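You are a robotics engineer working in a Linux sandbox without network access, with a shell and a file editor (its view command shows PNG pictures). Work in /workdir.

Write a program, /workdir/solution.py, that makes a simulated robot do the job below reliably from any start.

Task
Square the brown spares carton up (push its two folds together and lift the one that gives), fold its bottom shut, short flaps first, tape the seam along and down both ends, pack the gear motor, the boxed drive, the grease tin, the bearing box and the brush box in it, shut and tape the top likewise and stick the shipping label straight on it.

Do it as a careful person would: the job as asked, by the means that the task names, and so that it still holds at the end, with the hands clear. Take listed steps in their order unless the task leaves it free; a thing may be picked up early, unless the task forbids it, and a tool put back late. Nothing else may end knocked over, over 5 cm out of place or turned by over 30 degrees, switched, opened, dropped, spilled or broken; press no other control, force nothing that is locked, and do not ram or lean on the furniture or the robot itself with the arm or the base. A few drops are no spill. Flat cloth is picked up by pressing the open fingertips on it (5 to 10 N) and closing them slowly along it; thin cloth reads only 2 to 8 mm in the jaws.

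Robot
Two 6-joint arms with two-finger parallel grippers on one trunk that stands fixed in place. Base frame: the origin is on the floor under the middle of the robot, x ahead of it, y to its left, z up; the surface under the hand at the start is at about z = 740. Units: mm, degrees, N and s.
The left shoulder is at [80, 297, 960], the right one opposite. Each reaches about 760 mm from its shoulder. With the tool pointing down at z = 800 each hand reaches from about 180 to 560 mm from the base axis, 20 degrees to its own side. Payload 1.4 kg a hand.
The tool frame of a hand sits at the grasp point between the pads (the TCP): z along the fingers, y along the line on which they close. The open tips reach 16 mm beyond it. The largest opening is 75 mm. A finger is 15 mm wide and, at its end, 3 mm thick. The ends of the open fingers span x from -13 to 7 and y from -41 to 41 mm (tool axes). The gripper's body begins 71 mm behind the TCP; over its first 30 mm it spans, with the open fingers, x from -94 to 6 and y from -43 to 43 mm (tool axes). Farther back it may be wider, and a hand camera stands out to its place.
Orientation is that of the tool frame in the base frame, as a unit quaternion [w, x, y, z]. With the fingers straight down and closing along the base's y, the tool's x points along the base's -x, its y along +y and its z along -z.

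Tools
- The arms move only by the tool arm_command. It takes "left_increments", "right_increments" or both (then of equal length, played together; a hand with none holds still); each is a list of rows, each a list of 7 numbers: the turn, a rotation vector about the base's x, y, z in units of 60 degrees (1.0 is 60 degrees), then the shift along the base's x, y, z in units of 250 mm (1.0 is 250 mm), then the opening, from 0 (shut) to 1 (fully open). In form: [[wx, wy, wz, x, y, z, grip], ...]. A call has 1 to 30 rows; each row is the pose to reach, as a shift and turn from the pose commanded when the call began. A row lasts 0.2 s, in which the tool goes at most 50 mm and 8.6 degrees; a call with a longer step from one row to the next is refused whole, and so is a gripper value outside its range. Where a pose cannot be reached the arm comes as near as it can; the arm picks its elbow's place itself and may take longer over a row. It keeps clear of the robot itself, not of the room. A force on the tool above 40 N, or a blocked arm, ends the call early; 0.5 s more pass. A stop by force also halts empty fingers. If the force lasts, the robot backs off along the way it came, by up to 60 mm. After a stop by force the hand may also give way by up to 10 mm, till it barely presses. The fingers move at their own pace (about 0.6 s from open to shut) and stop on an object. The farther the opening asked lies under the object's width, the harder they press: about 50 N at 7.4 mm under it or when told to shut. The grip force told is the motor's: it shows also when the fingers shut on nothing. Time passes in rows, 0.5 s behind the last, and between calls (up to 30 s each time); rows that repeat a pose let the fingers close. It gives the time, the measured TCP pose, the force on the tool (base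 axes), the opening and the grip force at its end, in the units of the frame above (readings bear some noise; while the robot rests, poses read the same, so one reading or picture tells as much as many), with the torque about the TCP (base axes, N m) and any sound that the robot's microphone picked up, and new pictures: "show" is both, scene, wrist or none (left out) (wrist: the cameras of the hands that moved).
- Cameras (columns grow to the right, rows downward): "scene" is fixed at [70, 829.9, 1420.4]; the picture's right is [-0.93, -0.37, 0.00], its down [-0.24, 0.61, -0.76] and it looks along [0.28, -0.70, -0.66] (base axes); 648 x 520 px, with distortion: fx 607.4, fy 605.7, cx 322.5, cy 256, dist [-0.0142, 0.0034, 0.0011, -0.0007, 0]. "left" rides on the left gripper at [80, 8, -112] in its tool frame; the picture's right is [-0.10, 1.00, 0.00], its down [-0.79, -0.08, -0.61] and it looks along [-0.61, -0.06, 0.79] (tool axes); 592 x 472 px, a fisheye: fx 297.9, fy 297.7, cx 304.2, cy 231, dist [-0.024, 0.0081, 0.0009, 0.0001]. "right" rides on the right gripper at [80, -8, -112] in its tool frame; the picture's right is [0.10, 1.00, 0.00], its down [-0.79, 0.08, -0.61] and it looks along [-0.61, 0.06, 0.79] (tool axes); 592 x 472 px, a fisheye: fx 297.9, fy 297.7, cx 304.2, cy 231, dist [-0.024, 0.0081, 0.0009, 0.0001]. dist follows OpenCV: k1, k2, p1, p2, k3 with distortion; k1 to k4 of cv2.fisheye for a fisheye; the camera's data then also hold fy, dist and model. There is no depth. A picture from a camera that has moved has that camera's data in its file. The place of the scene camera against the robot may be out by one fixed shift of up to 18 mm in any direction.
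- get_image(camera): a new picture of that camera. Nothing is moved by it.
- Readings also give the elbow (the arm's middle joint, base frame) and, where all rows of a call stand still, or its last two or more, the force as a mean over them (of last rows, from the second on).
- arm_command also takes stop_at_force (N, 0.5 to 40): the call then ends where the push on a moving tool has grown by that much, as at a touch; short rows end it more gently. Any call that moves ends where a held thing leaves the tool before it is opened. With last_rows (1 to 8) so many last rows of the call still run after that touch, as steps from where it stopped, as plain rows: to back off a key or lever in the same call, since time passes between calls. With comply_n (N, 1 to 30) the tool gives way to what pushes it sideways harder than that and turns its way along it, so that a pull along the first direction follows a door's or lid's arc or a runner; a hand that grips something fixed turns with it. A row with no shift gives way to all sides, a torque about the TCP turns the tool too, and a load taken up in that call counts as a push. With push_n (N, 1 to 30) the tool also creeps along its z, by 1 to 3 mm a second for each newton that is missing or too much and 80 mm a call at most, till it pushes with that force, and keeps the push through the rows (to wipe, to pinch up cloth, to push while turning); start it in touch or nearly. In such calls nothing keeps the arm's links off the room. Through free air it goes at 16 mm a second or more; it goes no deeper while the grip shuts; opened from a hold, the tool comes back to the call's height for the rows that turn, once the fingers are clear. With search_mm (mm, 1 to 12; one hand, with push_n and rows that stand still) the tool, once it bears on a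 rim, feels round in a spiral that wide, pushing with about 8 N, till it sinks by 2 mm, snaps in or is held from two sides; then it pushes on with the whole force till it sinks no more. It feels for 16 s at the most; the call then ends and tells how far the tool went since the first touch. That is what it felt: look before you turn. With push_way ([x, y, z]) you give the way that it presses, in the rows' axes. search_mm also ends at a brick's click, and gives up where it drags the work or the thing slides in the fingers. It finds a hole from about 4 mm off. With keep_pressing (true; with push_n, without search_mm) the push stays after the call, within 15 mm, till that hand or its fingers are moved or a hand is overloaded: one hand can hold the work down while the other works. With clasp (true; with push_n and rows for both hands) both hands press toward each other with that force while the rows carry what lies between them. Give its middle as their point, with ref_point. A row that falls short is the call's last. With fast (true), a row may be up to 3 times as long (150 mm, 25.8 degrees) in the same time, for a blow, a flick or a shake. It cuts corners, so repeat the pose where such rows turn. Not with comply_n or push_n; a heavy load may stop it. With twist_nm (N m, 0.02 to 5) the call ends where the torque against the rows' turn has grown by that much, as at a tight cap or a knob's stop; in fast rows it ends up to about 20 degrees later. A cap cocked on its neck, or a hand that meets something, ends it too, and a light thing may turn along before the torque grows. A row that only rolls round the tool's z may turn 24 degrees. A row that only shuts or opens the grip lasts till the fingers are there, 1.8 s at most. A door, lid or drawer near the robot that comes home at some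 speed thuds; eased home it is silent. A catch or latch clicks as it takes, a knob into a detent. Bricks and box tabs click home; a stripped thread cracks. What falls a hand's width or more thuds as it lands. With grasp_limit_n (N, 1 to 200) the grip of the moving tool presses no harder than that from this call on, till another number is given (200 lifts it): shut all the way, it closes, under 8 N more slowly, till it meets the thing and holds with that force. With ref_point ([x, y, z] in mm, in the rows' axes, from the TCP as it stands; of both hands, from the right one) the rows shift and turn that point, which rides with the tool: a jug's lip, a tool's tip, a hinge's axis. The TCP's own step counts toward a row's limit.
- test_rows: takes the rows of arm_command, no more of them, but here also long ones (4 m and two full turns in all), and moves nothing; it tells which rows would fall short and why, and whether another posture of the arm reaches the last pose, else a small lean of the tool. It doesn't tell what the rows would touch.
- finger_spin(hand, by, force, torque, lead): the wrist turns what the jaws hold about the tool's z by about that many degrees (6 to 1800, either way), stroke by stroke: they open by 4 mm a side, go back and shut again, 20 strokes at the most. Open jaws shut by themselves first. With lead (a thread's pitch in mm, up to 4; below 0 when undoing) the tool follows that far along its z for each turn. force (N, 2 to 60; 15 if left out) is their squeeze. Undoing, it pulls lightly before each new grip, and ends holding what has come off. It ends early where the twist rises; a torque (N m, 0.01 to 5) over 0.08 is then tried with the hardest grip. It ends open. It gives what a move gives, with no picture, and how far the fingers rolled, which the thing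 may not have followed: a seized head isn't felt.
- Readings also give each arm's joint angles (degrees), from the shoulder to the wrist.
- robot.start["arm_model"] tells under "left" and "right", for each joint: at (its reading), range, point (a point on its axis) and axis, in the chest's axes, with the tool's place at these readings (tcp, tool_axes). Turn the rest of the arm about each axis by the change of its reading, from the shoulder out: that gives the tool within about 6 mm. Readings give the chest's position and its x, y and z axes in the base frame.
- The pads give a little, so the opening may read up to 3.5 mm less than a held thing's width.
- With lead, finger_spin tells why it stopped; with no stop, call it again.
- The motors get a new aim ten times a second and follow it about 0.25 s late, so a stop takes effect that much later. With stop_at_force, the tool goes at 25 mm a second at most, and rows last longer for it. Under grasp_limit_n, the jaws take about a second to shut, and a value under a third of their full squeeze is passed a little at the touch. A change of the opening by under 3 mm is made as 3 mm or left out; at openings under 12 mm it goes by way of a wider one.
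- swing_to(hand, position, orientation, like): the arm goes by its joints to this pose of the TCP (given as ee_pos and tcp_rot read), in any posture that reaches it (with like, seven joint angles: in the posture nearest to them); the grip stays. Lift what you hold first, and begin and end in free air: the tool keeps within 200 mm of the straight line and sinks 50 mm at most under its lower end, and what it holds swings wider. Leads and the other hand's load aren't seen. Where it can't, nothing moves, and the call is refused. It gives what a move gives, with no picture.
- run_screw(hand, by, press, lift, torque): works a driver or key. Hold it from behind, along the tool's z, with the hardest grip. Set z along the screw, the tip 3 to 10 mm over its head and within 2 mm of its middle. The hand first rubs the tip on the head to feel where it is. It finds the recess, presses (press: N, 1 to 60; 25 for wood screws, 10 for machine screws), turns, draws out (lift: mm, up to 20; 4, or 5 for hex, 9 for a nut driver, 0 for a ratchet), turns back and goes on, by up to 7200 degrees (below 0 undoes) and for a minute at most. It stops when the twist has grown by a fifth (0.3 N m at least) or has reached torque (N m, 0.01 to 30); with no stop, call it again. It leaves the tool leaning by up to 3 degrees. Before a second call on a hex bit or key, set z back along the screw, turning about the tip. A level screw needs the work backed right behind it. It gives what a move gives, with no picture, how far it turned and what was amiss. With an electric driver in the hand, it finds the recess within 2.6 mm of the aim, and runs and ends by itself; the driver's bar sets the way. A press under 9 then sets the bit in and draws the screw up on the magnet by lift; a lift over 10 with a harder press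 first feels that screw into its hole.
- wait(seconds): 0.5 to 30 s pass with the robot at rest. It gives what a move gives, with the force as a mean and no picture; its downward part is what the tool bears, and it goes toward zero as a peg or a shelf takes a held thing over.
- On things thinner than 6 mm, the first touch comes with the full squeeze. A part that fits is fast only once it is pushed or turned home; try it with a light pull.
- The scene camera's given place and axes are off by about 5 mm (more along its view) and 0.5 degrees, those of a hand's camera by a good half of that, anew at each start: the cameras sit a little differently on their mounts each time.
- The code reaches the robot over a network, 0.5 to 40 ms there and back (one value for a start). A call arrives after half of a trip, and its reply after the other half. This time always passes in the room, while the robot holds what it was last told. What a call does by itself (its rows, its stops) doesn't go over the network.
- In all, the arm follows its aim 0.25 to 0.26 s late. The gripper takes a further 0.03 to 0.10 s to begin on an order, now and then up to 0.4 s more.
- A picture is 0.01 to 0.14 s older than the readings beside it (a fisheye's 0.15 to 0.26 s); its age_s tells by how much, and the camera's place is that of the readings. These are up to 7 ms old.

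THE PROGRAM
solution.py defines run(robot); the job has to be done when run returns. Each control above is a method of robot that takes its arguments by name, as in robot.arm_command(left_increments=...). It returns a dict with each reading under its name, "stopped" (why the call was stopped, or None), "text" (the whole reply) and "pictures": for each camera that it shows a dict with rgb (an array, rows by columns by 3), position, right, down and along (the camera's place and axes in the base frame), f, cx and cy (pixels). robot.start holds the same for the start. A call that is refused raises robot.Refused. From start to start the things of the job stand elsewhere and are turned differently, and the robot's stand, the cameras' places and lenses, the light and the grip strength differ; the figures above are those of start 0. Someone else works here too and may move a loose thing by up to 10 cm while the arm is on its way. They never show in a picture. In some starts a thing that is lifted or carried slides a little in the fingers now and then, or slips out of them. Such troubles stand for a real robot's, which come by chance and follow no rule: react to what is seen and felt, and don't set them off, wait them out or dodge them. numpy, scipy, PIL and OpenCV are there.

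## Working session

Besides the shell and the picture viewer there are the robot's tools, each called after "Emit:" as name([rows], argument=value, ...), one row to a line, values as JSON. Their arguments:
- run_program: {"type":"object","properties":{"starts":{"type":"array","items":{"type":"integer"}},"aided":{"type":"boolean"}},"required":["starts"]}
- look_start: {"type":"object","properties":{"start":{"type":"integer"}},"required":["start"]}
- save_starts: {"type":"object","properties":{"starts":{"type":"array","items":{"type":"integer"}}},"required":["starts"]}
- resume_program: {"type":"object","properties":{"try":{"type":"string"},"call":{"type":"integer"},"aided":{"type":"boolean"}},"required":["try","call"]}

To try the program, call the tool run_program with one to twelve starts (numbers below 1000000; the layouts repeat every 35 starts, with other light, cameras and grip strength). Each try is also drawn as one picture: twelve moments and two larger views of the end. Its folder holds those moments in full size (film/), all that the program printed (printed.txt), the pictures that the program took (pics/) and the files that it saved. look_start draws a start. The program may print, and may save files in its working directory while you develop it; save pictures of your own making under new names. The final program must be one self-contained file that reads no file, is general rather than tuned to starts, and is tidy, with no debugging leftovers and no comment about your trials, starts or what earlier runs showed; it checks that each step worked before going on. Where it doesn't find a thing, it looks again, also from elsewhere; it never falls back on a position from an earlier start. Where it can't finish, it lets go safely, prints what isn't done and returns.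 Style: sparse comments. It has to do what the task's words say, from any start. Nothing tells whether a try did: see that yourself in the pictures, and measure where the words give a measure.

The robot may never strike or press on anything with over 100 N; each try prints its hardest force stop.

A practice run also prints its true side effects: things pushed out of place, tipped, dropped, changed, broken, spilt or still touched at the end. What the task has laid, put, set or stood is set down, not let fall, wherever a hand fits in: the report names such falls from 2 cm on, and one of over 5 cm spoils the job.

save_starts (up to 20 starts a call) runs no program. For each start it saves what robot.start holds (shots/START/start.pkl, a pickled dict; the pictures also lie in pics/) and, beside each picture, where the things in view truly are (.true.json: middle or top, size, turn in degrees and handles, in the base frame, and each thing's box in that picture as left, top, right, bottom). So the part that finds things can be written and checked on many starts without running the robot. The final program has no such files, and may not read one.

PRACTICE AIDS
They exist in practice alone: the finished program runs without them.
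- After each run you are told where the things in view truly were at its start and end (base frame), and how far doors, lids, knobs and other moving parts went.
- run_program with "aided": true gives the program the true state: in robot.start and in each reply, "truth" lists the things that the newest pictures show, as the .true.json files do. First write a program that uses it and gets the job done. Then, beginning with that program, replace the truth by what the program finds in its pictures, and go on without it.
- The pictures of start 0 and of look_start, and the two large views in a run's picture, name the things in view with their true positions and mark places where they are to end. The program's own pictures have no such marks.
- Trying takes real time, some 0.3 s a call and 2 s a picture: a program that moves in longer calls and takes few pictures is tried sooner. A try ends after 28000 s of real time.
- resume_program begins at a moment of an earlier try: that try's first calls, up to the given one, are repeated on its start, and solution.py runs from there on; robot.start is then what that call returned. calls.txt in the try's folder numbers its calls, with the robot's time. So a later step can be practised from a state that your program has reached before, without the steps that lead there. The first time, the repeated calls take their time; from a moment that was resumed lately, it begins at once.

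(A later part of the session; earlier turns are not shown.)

```bash
cd /workdir; cat src/arms.py src/world.py
```

```text
CAMERA = {h: vec(80, 8 * SIDE[h], -112) for h in HANDS}


def tipped(point, R, grip=0):
    """The waypoint that puts the fingertips at a point."""
    return point - TIP * R[..., 2], R, grip


def pushing(hand, point, R, force, grip=0):
    return (*pressing(hand, *tipped(point, R)[:2], (force, point)), grip)


def between(A, B, f):
    w = turn_between(A, B)
    return rot(w, f * norm(w)) @ A


def reachable(hand, p, R, grip):
    q, room = joints_for(hand, p, R)
    return (p, R, grip) if room > 0 else (*chain(hand, np.clip(q, np.maximum(LIMITS[:, 0], (-180, -90, 24, -90, 0, -180)), LIMITS[:, 1]))[:2], grip)


class Arms:
    """Moves the arms through waypoints (place, axes, grip) and keeps their readings."""

    def __init__(self, robot):
        self.robot, self.read = robot, dict(robot.start)
        self.aim = {h: (*self.pose(h), min(1, self.opening(h) / 75)) for h in HANDS}

    def pose(self, hand):
        R = Rotation.from_quat(np.roll(self.read[hand + '_tcp_rot'], -1)).as_matrix()
        return np.array(self.read[hand + '_ee_pos'], float), R

    def tip(self, hand):
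        p, R = self.pose(hand)
        return p + TIP * R[:, 2]

    def off(self, hand):
        return norm(self.pose(hand)[0] - self.aim[hand][0])

    def opening(self, hand):
        return self.read[hand + '_opening']

    def ask(self, control, **args):
        reply = getattr(self.robot, control)(**args)
        self.read.update(reply)
        return reply

    def picture(self, hand):
        shot = self.ask('get_image', camera=hand)['pictures'][hand]
        return dict(shot, hand=hand, poses={h: (*self.pose(h), self.opening(h)) for h in HANDS})

    def rows(self, ways, speed, turn):
        rows = {h: [self.aim[h]] for h in ways}
        for i in range(max(map(len, ways.values()))):
            legs = {h: (rows[h][-1], reachable(h, *way[min(i, len(way) - 1)])) for h, way in ways.items()}
            need = max(max(norm(b[0] - a[0]) / speed, norm(turn_between(a[1], b[1])) / turn) for a, b in legs.values())
            n = max(1, int(np.ceil(need * 5 - 1e-6)))
            for h, (a, b) in legs.items():
                rows[h] += [(a[0] + (b[0] - a[0]) * k / n, between(a[1], b[1], k / n), b[2]) for k in range(1, n + 1)]
        return {h: r[1:] for h, r in rows.items()}

    def move(self, ways, speed=120, turn=35, hold=0, **options):
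        """Plays a list of waypoints for each named hand."""
        rows = {h: r + r[-1:] * hold for h, r in self.rows(ways, speed, turn).items()}
        for i in range(0, len(next(iter(rows.values()))), 30):
            args = {h + '_increments': [[*map(float, turn_between(self.aim[h][1], R) / 60), *map(float, (p - self.aim[h][0]) / 250), float(grip)]
                                        for p, R, grip in r[i:i + 30]] for h, r in rows.items()}
            reply = self.ask('arm_command', **args, **options)
            short = [h for h in rows if any(key.startswith(h + ' hand out of reach') for key in reply)]
            for h, r in rows.items():
                self.aim[h] = r[i:i + 30][-1]
                if reply['stopped'] or h in short:
                    self.aim[h] = (*self.pose(h), self.aim[h][2])
            lost = re.search(r'row (\d+) \((\w+) hand\): the held thing left', reply['stopped'] or '')
            if lost and self.aim[lost[2]][2] > 0:  # open jaws hold nothing that could be lost
                return self.move({h: r[i + int(lost[1]) - 1:] for h, r in rows.items()}, speed, turn, **options)
            if reply['stopped'] or short:
                raise Failed(reply['stopped'] or 'the %s hand fell short' % short[0])

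    def both(self, pairs, **how):
        return self.move(dict(zip(HANDS, zip(*pairs))), **how)

    def lag(self, hand, most):
        """By how much the joints trail their command, as far as a force of `most` explains it."""
        q = joints_for(hand, *self.pose(hand))[0]
        lag = joints_for(hand, *self.aim[hand][:2])[0] - q
        points, axes = chain(hand, q)[2:]
        give = np.cross(axes, self.tip(hand) - points) / 1000 / STIFFNESS[:, None]
        force = np.linalg.lstsq(give, np.radians(lag), rcond=None)[0]
        return lag * min(1, most / max(norm(force), 1e-6))

    def track(self, goals, within=4, tries=3, most=16, speed=60):
        """Takes hands to waypoints against a load, leading each by what it lags. Tells how far off they stay."""
        for _ in range(tries):
            self.move({h: [(*chain(h, joints_for(h, p, R)[0] + self.lag(h, most))[:2], grip)] for h, (p, R, grip) in goals.items()}, speed=speed)
            off = max(norm(self.tip(h) - p - TIP * R[:, 2]) for h, (p, R, _) in goals.items())
            if off < within:
                break
        return off

    def grip(self, hand, grip, hold=2, **options):
        self.move({hand: [(*self.aim[hand][:2], grip)]}, hold=hold, **options)
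        return self.opening(hand)

    def shift(self, hand, by, **how):
        p, R, grip = self.aim[hand]
        self.move({hand: [(p + by, R, grip)]}, **how)

    def route(self, hand, goal, balls, boxes):
        """Joint angles along a clear way to the goal."""
        a, b = joints_for(hand, *self.aim[hand][:2])[0], joints_for(hand, *goal[:2])[0]
        t = np.linspace(0, 1, 25)
        bumps = np.stack([np.interp(t, (0, .2, .8, 1), y) for y in ((0, 1, 0, 0), (0, 0, 1, 0))], 1)

        def joints(x):
            return a + t[:, None] * (b - a) + bumps @ x.reshape(-1, 2, 6)

        ends = gaps(*arm_balls(hand, np.stack([a, b]), balls), boxes).min(-1) - 2
        wanted = np.minimum(35, np.minimum(ends[0] + 120 * t, ends[1] + 120 * (1 - t)))

        def lack(q):
            stops = np.minimum(q - LIMITS[:, 0], LIMITS[:, 1] - q).min(-1)
            room = np.minimum(stops, q[..., 2] - 24)
            clear = gaps(*arm_balls(hand, q, balls), boxes).min(-1)
            return np.maximum(np.maximum(wanted - clear, 4 * (min(3, room[0, 0], room[0, -1]) - room)), 0).max(-1)

        def score(x):
            q = joints(x)
            return -lack(q) - .03 * norm(np.diff(q, axis=1) * (3, 3, 3, 1.5, 1.5, .7)).sum(-1)

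        x = np.zeros(12)
        if lack(joints(x))[0] > 3:
            span = np.tile((25, 45, 45, 40, 30, 40), 2)
            x = search(score, -span, span, size=96, rounds=8, first=x)[0]
            if lack(joints(x))[0] > 25:
                raise Failed('no clear way for the %s hand' % hand)
        return joints(x)[0]

    def travel(self, goals, boxes, loads=None, speed=220):
        """Takes hands through free air to their waypoints, together where they stay well apart."""
        ways = {}
        for hand, goal in goals.items():
            other = OTHER[hand]
            p, R, grip = goals[other] if other in ways else self.aim[other]
            balls = hand_balls(75 * max(goal[2], self.aim[hand][2]))
            balls = np.vstack([balls, loads[hand]]) if loads and hand in loads else balls
            q = self.route(hand, goal, balls, [TOP] + TRUNK + boxes + arm_boxes(other, p, R, 75 * grip))
            ways[hand] = q, balls
        if len(ways) == 2:
            (a, ra), (b, rb) = (arm_balls(h, *ways[h]) for h in HANDS)
            if (norm(a[:, :, None] - b[:, None]) - ra[:, None] - rb).min() > 40:
                return self.follow({h: w[0] for h, w in ways.items()}, goals, speed)
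        for hand, (q, _) in ways.items():
            self.follow({hand: q}, goals, speed)

    def follow(self, joints, goals, speed):
        t = np.linspace(0, 24, 241)
        poses = {h: chain(h, np.stack([np.interp(t, range(25), j) for j in q.T], 1))[:2] for h, q in joints.items()}
        time = np.max([np.maximum(norm(np.diff(p, axis=0)) / speed, norm(turn_between(R[:-1], R[1:])) / 39) for p, R in poses.values()], 0)
        time = np.concatenate([[0], np.cumsum(time)])
        at = np.searchsorted(time, np.linspace(0, time[-1], int(time[-1] * 5) + 2)[1:-1])
        self.move({h: [(p[i], R[i], goals[h][2]) for i in at] + [goals[h]] for h, (p, R) in poses.items()}, speed=245, turn=42)

    def viewpoint(self, hand, target, boxes, az, tilt, far, other=None, grip=0):
        """A waypoint whose camera sees the target from about that direction and distance."""
        p, R, g = other or self.aim[OTHER[hand]]
        boxes = [TOP] + TRUNK + boxes + arm_boxes(OTHER[hand], p, R, 75 * g)
        now = joints_for(hand, *self.aim[hand][:2])[0]

        def poses(x):
            V = aimed(az + x[:, 0], tilt + x[:, 1], x[:, 2])
            R = V @ rot(Y, 19)
            return target - (far + x[:, 3:]) * V[..., 2] - apply(R, CAMERA[hand]), R

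        def score(x):
            q, room = joints_for(hand, *poses(x))
            clear = gaps(*arm_balls(hand, q, hand_balls(75 * grip)), boxes).min(-1)
            cost = .1 * np.abs(x[:, 0]) + .3 * np.abs(x[:, 1]) + .05 * np.abs(x[:, 3]) + .05 * np.abs(q - now).max(-1)
            return 3 * np.minimum(np.minimum(room - 5, clear - 35), 0) - cost

        p, R = poses(search(score, (-60, -20, -180, -100), (60, 20, 180, 100), size=120)[0][None])
        return p[0], R[0], grip


# The things of the job. Sizes are given along their own direction, across it, and upward.

GOODS = ('gear motor', 'boxed drive', 'grease tin', 'bearing box', 'brush box')
SIZES = {'gear motor': (92, 40, 40), 'boxed drive': (85, 50, 32), 'grease tin': (50, 50, 40), 'bearing box': (42, 42, 28),
         'brush box': (56, 36, 22), 'label feeder': (118, 120, 75), 'flat carton': (261, 392, 13), 'tube': (261, 237, 167),
         'lying carton': (185, 167, 237)}
GUN_PARTS = (((-92, -17, 29), (61, 14, 15)), ((30, 9, 29), (60, 54, 29)), ((117, -33, 29), (37, 30, 29)))
LABEL, LABEL_ASIDE = vec(114, 76, 0), 33.0
HALF = vec(118.5, 83.5, 0)
FLAP = 80.0
STANDING, UPRIGHT, FLOOR = 921.5, 841.0, 747.0
# Where each of the goods is to lie, from the carton's middle: away from the robot, and to its left.
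SLOTS = dict(zip(GOODS, ((42, -58), (38, 58), (-36, -74), (-36, 72), (-34, 0))))
LEANS = np.arange(-25, 66, 5.0)
SQUEEZE = dict(zip(GOODS, (30, 16, 22, 14, 12)))


def drum(centre, radius, height):
    return [(centre, (radius * .983, radius * .263, height / 2), turn) for turn in range(0, 180, 30)]


OUTLINES = {'gear motor': [((-19.5, 0, 20), (26.5, 19.5, 19.5), 0), ((21, 0, 20), (14, 19.5, 19.5), 0), ((40.5, 0, 20), (5.5, 5, 5), 0)],
            'grease tin': drum((0, 0, 20), 25, 40),
            'tape gun': [((-93, -17, 29), (60, 11, 13), 0)] + drum((37, 8, 29), 53, 48),
            'label feeder': [((-26, 0, 75), (57, 38, .2), 0)],
            'flat carton': [((0, 0, 10), (132, 196.5, .4), 0)]}


class Thing:
    def __init__(self, name, centre, az, base=TABLE):
        self.name, self.centre, self.az = name, vec(centre[0], centre[1], base), az

    def at(self, u, v=0, z=0):
        return self.centre + apply(rot(Z, self.az), vec(u, v, z))

    def boxes(self):
        if self.name == 'tape gun':
            return [(self.at(*c), rot(Z, self.az), vec(*half)) for c, half in GUN_PARTS]
        label = [(self.at(-26, 0, 75), rot(Z, self.az), LABEL / 2 + Z)] if self.name == 'label feeder' else []
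        size = vec(*SIZES[self.name])
        return [(self.at(0, 0, size[2] / 2), rot(Z, self.az), size / 2)] + label

    def outline(self):
        """The boxes that make up what a camera sees of the thing."""
        if self.name not in OUTLINES:
            return self.boxes()
        return [(self.at(*c), rot(Z, self.az + turn), vec(*half)) for c, half, turn in OUTLINES[self.name]]

    def varied(self, x):
        thing = copy(self)
        thing.centre, thing.az = self.centre + vec(*x[:2], 0), self.az + x[2]
        return thing


class Carton(Thing):
    """The carton on end. Its direction is that of the seam; even flaps are the short ones, and 90 degrees is shut."""

    def __init__(self, centre, az, hinge, flaps=(0, 0, 0, 0)):
        super().__init__('carton', centre, az)
        self.hinge, self.flaps, self.shear = hinge, np.array(flaps, float), 0.0

    def out(self, k):
        return heading(self.az + 90 * k)

    def facing(self, way):
        return max(range(4), key=lambda k: self.out(k) @ way)

    def crease(self, k):
        return self.centre + (HALF[k % 2] - 1.8) * self.out(k) + (self.hinge - TABLE - 3.8 * (1 - k % 2)) * Z

    def boxes(self, thick=1.8):
        """Walls and flaps; what they are made thicker by is added outside."""
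        boxes = []
        for k in range(4):
            R, top, width = rot(Z, self.az + 90 * k + self.shear * (1 - k % 2)), self.crease(k), HALF[1 - k % 2]
            top = self.centre + rot(Z, self.shear * (k % 2)) @ (top - self.centre)
            F = R @ rot(-Y, self.flaps[k])
            boxes += [(top - (top[2] - TABLE) / 2 * Z + (thick - 1.8) * R[:, 0], R, vec(thick, width, (top[2] - TABLE) / 2)),
                      (top + F @ vec(thick - 1.8, 0, FLAP / 2), F, vec(thick, width - 5, FLAP / 2))]
        return boxes

    def varied(self, x):
        carton = super().varied(x)
        carton.shear, carton.flaps = self.shear + x[3], self.flaps + x[4:]
        return carton

    def outline(self):
        bottom = [(self.at(0, 0, 4), rot(Z, self.az), vec(117, 82, 3))] if self.hinge == UPRIGHT else []
        return self.boxes() + bottom


class Lying(Thing):
    """The carton on its side with an open end toward the robot: the tube on a long wall, or the taped one on a short wall."""
    shear = 0.0

    def outline(self):
        length, _, height = SIZES[self.name]
        erect = Carton((0, 0), *((90, STANDING) if self.name == 'tube' else (0, UPRIGHT)))
        erect.shear = self.shear
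        A = rot(Z, self.az) @ rot(-Y, 90)
        return [(self.at(length / 2, 0, height / 2 * cos(self.shear)) + A @ (c - TABLE * Z), A @ R, half) for c, R, half in erect.outline()]

    def varied(self, x):
        thing = super().varied(x)
        thing.shear = self.shear + x[3]
        return thing


# Squaring, in the flat carton's axes. A hand chooses its lean and its place along the fold: these are the least, the most and the best.
FOLD_CHOICE = (-5, -30), (40, 20), (8, -5)


def stopping(angle, lean, start):
    """The shut left fingertips and their axes. At this slant their upper edge meets the fold between its two layers."""
    return start, rot(-X, 35.0 + 0 * angle) @ aimed(0, lean)


def lifting(angle, lean, start):
    """The middle between the open right fingertips, and their axes. One pad is on the rising fold, the other tip over the top wall."""
    aside, depth = np.interp(angle, (74, 90, 112, 136), (0, 6, 13, 24)), np.interp(angle, (30, 88), (0, 5))
    R = rot(X, 16.0 + 0 * angle) @ aimed(0, lean)
    return start + vec(0, 162 * (cos(2) - cos(angle)) - aside, 162 * (sin(angle) - sin(2)) - depth) + 35 * R[..., 1], R


def fold_poses(hand, x):
    if hand == 'left':
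        return tipped(*stopping(vec(2, 90, 90), x[:, :1], vec(x[:, 1:], vec(206, 204, 170), 3)))[:2]
    return tipped(*lifting(vec(2, 45, 90), x[:, :1], vec(x[:, 1:], vec(-212, -198, -198), 3)))[:2]


# The tape gun: where it is held, its roller and its centre of mass, and its shape as balls.
HANDLE, ROLLER, GUN_MASS = vec(-55, -17, 20), vec(141, -50, 29), vec(20, -10, 29)
GUN_WEIGHT, ROLLER_RADIUS = 3.8, 13.0
GUN_BALLS = np.array([(x, -17, 29, 17) for x in range(-138, -30, 26)] + [(37 + 26 * cos(a), 8 + 26 * sin(a), 29, 29) for a in range(0, 360, 45)]
                     + [(x, y, z, 14) for x, y in ((95, -18), (95, -45), (118, -22), (141, -50), (141, -14)) for z in (14, 44)], float)
WORKING_GRIP = aimed(180, 0)
```

```bash
cd /workdir; cat src/eyes.py
```

```text
# Seeing. A thing is found by its colours, and then its outline is fitted to the edges in the pictures.

def ramp(x, zero, one):
    return np.clip((x - zero) / (one - zero), 0, 1)


def look_up(image, pixels):
    if not pixels.size:
        return np.zeros(pixels.shape[:2] + image.shape[2:])
    return cv2.remap(np.float32(image), np.float32(pixels), None, cv2.INTER_LINEAR)


def stacked(boxes):
    return [np.array(part) for part in zip(*boxes)]


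def edge_marks(boxes, step):
    """Points along the boxes' edges, as their box, the axis along the edge, and their place in half sizes."""
    marks = [(i, axis, *np.roll((t, a, b), axis)) for i, (_, _, half) in enumerate(boxes) for axis in range(3)
             for n in [int(2 * half[axis] / step + .5)] for t in (2 * np.arange(n) + 1) / max(n, 1) - 1 for a in (-1, 1) for b in (-1, 1)]
    marks = np.array(marks)
    return marks[:, 0].astype(int), marks[:, 1].astype(int), marks[:, 2:]


def marked(boxes, marks):
    middle, axes, half = (part[marks[0]] for part in stacked(boxes))
    return middle + apply(axes, half * marks[2])


def cast(origin, rays, boxes):
    """How far each ray goes to the first box, and the normal of the face that it meets."""
    middle, axes, half = stacked(boxes)
    start = np.einsum('bi,bij->jb', origin - middle, axes)[:, None]
    slope = 1 / (rays @ axes.transpose(2, 1, 0) + 1e-12)
    centre, reach = -start * slope, half.T[:, None] * np.abs(slope)
    enter = (centre - reach).max(0)
    enter[(enter < 0) | (enter > (centre + reach).min(0))] = 1e6
    ray, box = np.arange(len(rays)), enter.argmin(1)
    return enter[ray, box], axes[box, :, (centre - reach)[:, ray, box].argmax(0)]


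class View:
    """A hand camera's picture. `error` is the turn about the TCP and the shift by which the hand is off its readings."""
    DOUBT = vec(3, 3, 3, 4.5, 4.5, 4.5)

    def __init__(self, shot):
        self.shot, self.error = shot, np.zeros(6)
        self.pivot, self.axes = shot['poses'][shot['hand']][0], np.column_stack([shot['right'], shot['down'], shot['along']])
        logs = np.log(cv2.GaussianBlur(np.float32(shot['rgb']), (0, 0), .7) + 6)
        rows, columns = logs.shape[:2]
        grey = np.median(logs[-50:-7, columns // 2 - 40:columns // 2 + 50], (0, 1))  # the gripper's body
        r, g, b = np.moveaxis(logs - grey + grey.mean(), -1, 0)
        light, warm, green = (r + g + b) / 3, r - b, g - (r + b) / 2
        self.tones = np.dstack([light, .7 * warm, green])
        self.free = self.uncovered([box for hand, pose in shot['poses'].items() for box in arm_boxes(hand, *pose)]) * (light > 2.4)
        plain = ramp(np.hypot(warm, 2 * green), .45, .25)
        table = vec(*np.meshgrid(np.arange(340, 620, 8), np.arange(-400, 500, 8)), TABLE)
        lights, usable = self.sample(light, table), self.sample(plain * self.free, table) > .9
        mat = np.median(lights[usable]) if usable.sum() > 30 else np.median(light[plain * self.free > .9])
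        even = np.float32((np.abs(light - mat) < .3) * plain * self.free)
        mat = mat + cv2.blur(even * (light - mat), (90, 90)) / (cv2.blur(even, (90, 90)) + .02)
        bright = (light - mat) / np.clip(5.56 - mat, .3, .8)
        yellow, red = ramp(green - .2 * warm, .1, .2) * ramp(warm, .8, 1.1), ramp(-green, .1, .3) * ramp(warm, .3, .7)
        tin, blue = ramp(green + .5 * warm, .5, .7) * ramp(warm, .2, 0), ramp(-warm, .4, .8) * ramp(green + .3 * warm, .15, 0)
        cloth = ramp(green - .3 * warm, .08, .2) * ramp(warm, .15, 0) * (1 - blue)
        card = ramp(warm - 1.2 * np.abs(green - .13 * warm), .15, .5) * (1 - yellow) * (1 - red)
        ground = np.maximum(ramp(np.hypot(warm, 2 * green), .7, .3) * ramp(light - mat, -.6, -.3) * ramp(bright, .45, .15),
                            cloth * (1 - tin) * ramp(bright, .45, .15))
        self.colours = dict(card=card, yellow=yellow, red=red, tin=tin, blue=blue,
                            white=plain * ramp(bright, .35, .7), dark=ramp(np.abs(warm) + np.abs(green), .5, .3) * ramp(mat - light, .35, .7),
                            gun=np.maximum(red, card * ramp(warm, .5, 1.1)), tape=card * ramp(warm, 1.15, 1.45), cloth=cloth, any=1 - ground)

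    def uncovered(self, boxes):
        """The part of the picture that none of the boxes covers."""
        free, (eye, axes) = np.ones(self.tones.shape[:2], np.uint8), self.camera()
        for box in boxes:
            points = marked([box], edge_marks([box], max(box[2]) / 2.5))
            ahead = points[unit(points - eye) @ axes[:, 2] > .15]
            if len(ahead) > 2 and gaps(eye, 0, [box]) > 5:
                cv2.fillConvexPoly(free, cv2.convexHull(np.int32(self.project(ahead))), 0)
        return np.float32(cv2.erode(free, np.ones((5, 5), np.uint8)))

    def camera(self, error=None):
        error = self.error if error is None else error
        R = rot(error[:3], norm(error[:3]))
        return self.pivot + R @ (self.shot['position'] - self.pivot) + error[3:], R @ self.axes

    def project(self, points, error=None):
        (place, axes), shot = self.camera(error), self.shot
        x, y, z = np.moveaxis((points - place) @ axes, -1, 0)
        r = np.hypot(x, y) + 1e-9
        angle = np.minimum(np.arctan2(r, z), 1.7)
        scale = angle * np.polyval([*shot['dist'][3::-1], 1], angle ** 2) / r
        return vec(shot['cx'] + shot['f'] * scale * x, shot['cy'] + shot['fy'] * scale * y)

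    def sample(self, image, points):
        """The picture at a grid of points."""
        return look_up(image, self.project(points))


class Fit:
    """Fits a thing's outline, and if `loose` the hands' errors too, to the edges in some views."""

    def __init__(self, views, thing, spread, loose=True, others=()):
        self.views, self.guess, self.others = views, thing, list(others)
        self.spread = np.concatenate([spread] + [View.DOUBT * (1 if loose else 1e-4)] * len(views))
        self.prior = np.concatenate([np.zeros(len(spread))] + [view.error for view in views])
        self.x, self.count = self.prior.copy(), len(spread)
        self.marks = edge_marks(thing.outline(), 9 if thing.name in SPREADS else 4)
        colour = 'card' if thing.name in SPREADS else {'tape gun': 'gun', 'label feeder': 'white'}.get(thing.name, 'any')
        self.images = [np.float32(np.dstack([view.colours[colour], view.tones])) for view in views]

    @property
    def thing(self):
        return self.guess.varied(self.x[:self.count])

    @property
    def errors(self):
        return self.x[self.count:].reshape(-1, 6)

    def as_read(self):
        """The thing where the hands' readings will have it."""
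        error, thing = self.errors.mean(0), self.thing
        thing.centre, thing.az = thing.centre - error[3:] * (1, 1, 0), thing.az - error[2]
        return thing

    def edges(self, reach):
        """For each view: the marks in sight, their normals in the picture, their weights, and how like an edge it looks along the normals."""
        boxes = self.thing.outline()
        points, along = marked(boxes, self.marks), stacked(boxes)[1][self.marks[0], :, self.marks[1]]
        for view, error, image in zip(self.views, self.errors, self.images):
            eye = view.camera(error)[0]
            rays, far = unit(points - eye), norm(points - eye)
            seen = np.flatnonzero(cast(eye, rays, boxes + self.others)[0] > far - 1)
            across = unit(np.cross(rays[seen], along[seen]))
            (a, faces_a), (b, faces_b) = (cast(eye, unit(rays[seen] + s * .004 * across), boxes) for s in (1, -1))
            side = 1.0 * (a < 1e6) - (b < 1e6)
            pixels = view.project(points[seen], error)
            tangent = unit(view.project(points[seen] + along[seen], error) - pixels)
            normal = tangent[:, ::-1] * (1, -1)
            normal *= np.sign(dot(normal, view.project(points[seen] + across, error) - pixels))[:, None]
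            keep = (side != 0) | (a < 1e6) & ((np.abs(dot(faces_a, faces_b)) < .8) | (np.abs(a - b) > .04 * far[seen]))
            lines = pixels[:, None] + np.arange(-reach - 2, reach + 3)[:, None] * normal[:, None]
            free = look_up(view.free, lines)
            keep &= free[:, reach:reach + 5].all(1)
            line = look_up(image, lines)
            step = (.4 * (line[:, 4:] - line[:, :-4]) + .6 * (line[:, 3:-1] - line[:, 1:-3])) * (free[:, 4:] * free[:, :-4])[..., None]
            contrast = norm(step[..., 1:])
            contrast = contrast / (contrast + .1)
            like = np.where(side[:, None] == 0, contrast, .7 * np.maximum(side[:, None] * step[..., 0], 0) + .3 * contrast)
            weight = np.where(side == 0, .4, 1) * norm(np.cross(rays[seen], along[seen]))
            yield seen[keep], normal[keep], weight[keep], like[keep]

    def support(self):
        """How much of the outline the pictures bear out: as a sum in which the rest counts against it, and as a share."""
        weight, like = (np.concatenate(part) for part in zip(*((w, like.max(1)) for _, _, w, like in self.edges(1))))
        return weight @ (like - .4), weight @ (like > .45) / (weight.sum() + 2)

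    def refine(self, widths=(22, 15, 10, 7, 5, 3.5, 2.5, 2, 1.5)):
        for width in widths:
            reach, steps = int(2 * width + 1), .2 * np.eye(len(self.x))
            moved = [marked(self.guess.varied((self.x + step)[:self.count]).outline(), self.marks) for step in (0 * self.x, *steps[:self.count])]
            slopes, offsets, weights = [], [], []
            for k, (seen, normal, weight, like) in enumerate(self.edges(reach)):
                view, error, rows = self.views[k], self.errors[k], np.arange(len(seen))
                peak = (like[:, 1:-1] >= like[:, :-2]) & (like[:, 1:-1] > like[:, 2:])
                vote = peak * like[:, 1:-1] ** 2 * np.exp(-.5 * (np.arange(1 - reach, reach) / width) ** 2)
                best = vote.argmax(1)
                before, at, after = (like[rows, best + i] for i in range(3))
                offsets.append(best + 1 - reach + np.clip((after - before) / (4 * at - 2 * before - 2 * after + 1e-6), -.5, .5))
                weights.append(weight * vote[rows, best])
                pixels, slope = view.project(moved[0][seen], error), np.zeros((len(seen), len(self.x)))
                for i in range(self.count):
                    slope[:, i] = dot(view.project(moved[i + 1][seen], error) - pixels, normal) / .2
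                for i in range(6):
                    slope[:, self.count + 6 * k + i] = dot(view.project(moved[0][seen], error + .2 * np.eye(6)[i]) - pixels, normal) / .2
                slopes.append(slope)
            J, r, w = (np.concatenate(part) for part in (slopes, offsets, weights))
            scale, change = max(1, width / 3), 0 * self.x
            for _ in range(5):
                Jw = J.T * w / (1 + ((r - J @ change) / scale / 1.5) ** 2) / scale ** 2 / 4
                change = np.linalg.solve(Jw @ J + np.diag(self.spread ** -2), Jw @ r - (self.x - self.prior) / self.spread ** 2)
            self.x = self.x + change
        return self

    def scan(self, i, values):
        """Tries values for one of the thing's numbers and keeps the best."""
        def support(value):
            self.x[i] = value
            return self.support()[0] - .12 * min(abs(value), 30)

        self.x[i] = self.prior[i] = max(values, key=support)


# How far a guess of the carton may be out: in x, y and turn, then in shear and in its flaps.
SPREADS = {'flat carton': (25, 25, 10), 'tube': (25, 25, 10, 8), 'lying carton': (25, 25, 10, 1), 'carton': (25, 25, 10, 3, 12, 12, 12, 12)}
FINE = (5, 3.5, 2.5, 2, 1.5)
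GRID = vec(*np.meshgrid(np.arange(100, 840, 4.0), np.arange(-760, 720, 4.0), indexing='ij'), TABLE)
# For each thing: its colour, the height at which that shows best, and the turn after which it looks the same.
LOOKS = {'flat carton': ('card', 10, 180), 'tape gun': ('red', 45, 360), 'label feeder': ('white', 75, 180), 'boxed drive': ('white', 30, 180),
         'bearing box': ('blue', 20, 90), 'brush box': ('yellow', 18, 180), 'grease tin': ('tin', 26, 1), 'gear motor': ('dark', 28, 360)}


def from_above(views, colour, height=0, others=()):
    """How much of a colour the views show on a level plane over the GRID, leaving out what other things account for."""
    points, masks = GRID + height * Z, [view.free * view.uncovered(others) for view in views]
    steep = [unit(view.camera()[0] - points)[..., 2] ** 3 for view in views]
    shown = sum(w * view.sample(view.colours[colour] * mask, points) for view, mask, w in zip(views, masks, steep))
    return shown / (sum(w * view.sample(mask, points) for view, mask, w in zip(views, masks, steep)) + .05)


def footprint_fills(views, name, others, turns):
    """For each turn of a thing and each place on the GRID: how well its colour fills its footprint and no more."""
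    colour, height, _ = LOOKS[name]
    own = np.float32(from_above(views, colour, height, others))
    shape = np.float32(from_above(views, 'any', height, others)) if colour in ('tin', 'dark') else own
    offsets = np.arange(-70, 71) * 4.0
    points = vec(*np.meshgrid(offsets, offsets, indexing='ij'), TABLE + height)
    for az in turns:
        gap = gaps(points, 0, [(c, R, half + 50 * Z) for c, R, half in Thing(name, (0, 0), az).outline()])
        inside, ring = (np.float32(part / part.sum()) for part in (gap < 0, (gap > 6) & (gap < 30)))
        yield np.minimum(cv2.filter2D(shape, -1, inside - ring), 3 * cv2.filter2D(own, -1, inside))


def find(views, name, others, allowed, guess=None, loose=True):
    """The best fit of a thing among others, or None if nothing looks like it."""
    period = LOOKS[name][2]
    turns = np.arange(0, period, 12) - 90.0
    fills = np.array(list(footprint_fills(views, name, others, turns))) * allowed
    starts, left = [guess] if guess else [], fills.copy()
    for _ in range(5):
        k, i, j = np.unravel_index(left.argmax(), left.shape)
        starts.append(Thing(name, GRID[i, j], turns[k]))
        left[np.abs(wrap(turns - turns[k], period)) < 40, max(i - 3, 0):i + 4, max(j - 3, 0):j + 4] = 0

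    def fill(thing):
        return fills[np.abs(wrap(turns - thing.az, period)) < 15][:, norm(GRID - thing.centre) < 18].max(initial=0)

    widths = (30, 22, 15, 10, 7) if name in SPREADS else (15, 10, 7) if loose else (7,)
    fits = [Fit(views, thing, (30, 30, 15), loose, others).refine(widths + FINE) for thing in starts]
    share, filled, fit = max(((fit.support()[1], fill(fit.thing), fit) for fit in fits), key=lambda found: found[0] + found[1])
    NOTE('find', name, share, filled)
    return fit if share > .35 and filled > .2 else None


def table_corner(views):
    """The table's near right corner, from where its green cloth begins."""
    cloth = cv2.blur(from_above(views, 'cloth'), (3, 3))
    front, right = (np.argmax(line[4:] - line[:-4] - .002 * np.arange(len(line) - 4)) + 2 for line in (
        cloth[:80].mean(1) / cloth[:80].mean(1).max(), cloth[60:130, :90].mean(0)))
    return GRID[front, right]


def on_table(points, corner):
    """How far points lie inside the working part of the table."""
    x, y, _ = np.moveaxis(points - corner, -1, 0)
    return np.minimum(np.minimum(x, 500 - x), y)


def find_all(views):
    """The table's corner, and whichever things can be found. The flat carton also tells the hands' errors."""
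    flat = find(views, 'flat carton', [], 1)
    if not flat:
        return None, {}
    for view, error in zip(views, flat.errors):
        view.error = error
    corner, things = table_corner(views), {'carton': flat.thing}
    for name in list(LOOKS)[1:]:
        fit = find(views, name, [box for thing in things.values() for box in thing.boxes()], on_table(GRID, corner) > -20, loose=False)
        if fit:
            things[name] = fit.thing
    return corner, things


def displaced(views, guess):
    """The guess, shifted and turned to where it covers the most card."""
    boxes = guess.outline()
    points = marked(boxes, edge_marks(boxes, 60)) - guess.centre
    tries = vec(*np.meshgrid(*[np.arange(-130, 131, 13)] * 2, np.arange(-32, 33, 8))).reshape(-1, 3)
    points = guess.centre + (tries * (1, 1, 0))[:, None] + points @ np.swapaxes(rot(Z, tries[:, 2]), 1, 2)
    cover = sum(view.sample(cv2.blur(view.colours['card'] * view.free + .5 * (1 - view.free), (15, 15)), points).mean(1) for view in views)
    return guess.varied(np.concatenate([tries[cover.argmax()], 0 * np.array(SPREADS[guess.name][3:])]))


def fit_carton(views, guess, others):
    """The best of several fits of the carton, begun round the guess or, failing that, farther off. None if none holds."""
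    def fitted(start, first):
        fit = Fit(views, start, SPREADS[guess.name], others=others).refine(first + (7, 5))
        for i in range(4, fit.count):
            fit.scan(i, np.arange(-70, 106, 5) - guess.flaps[i - 4])
        return fit.refine((7,) + FINE)

    fits = [fitted(guess, first) for first in ((15, 10), (36, 28, 22, 15, 10))]
    if max(fit.support()[1] for fit in fits) < .8:
        fits += [fitted(displaced(views, guess), first) for first in ((15, 10), (36, 28, 22, 15, 10))]
    fit = max(fits, key=lambda fit: fit.support()[0])
    NOTE('fit', guess.name, fit.support()[1])
    return fit if fit.support()[1] > .6 else None


def tape_end(view, guess, A):
    """How far to the side of and above a guessed place the gun's roller is seen, by the tape that runs round it."""
    aside, up = np.meshgrid(np.arange(-64, 65.0), np.arange(-50, 51.0))
    image = view.sample(view.colours['tape'] * view.free, guess + vec(0, aside, up) @ A.T)
    inside = (np.abs(aside) < 24) & (np.abs(up + 2) < 11)
    ring = (np.abs(aside) < 34) & (np.abs(up + 7) < 16) & ~inside
    fill = cv2.filter2D(image, -1, np.float32(inside / inside.sum() - ring / ring.sum())) * (np.abs(aside) < 32) * (np.abs(up) < 26)
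    NOTE('roller', fill.max())
    return vec(0, aside.flat[fill.argmax()], up.flat[fill.argmax()]) if fill.max() > .4 else None
```

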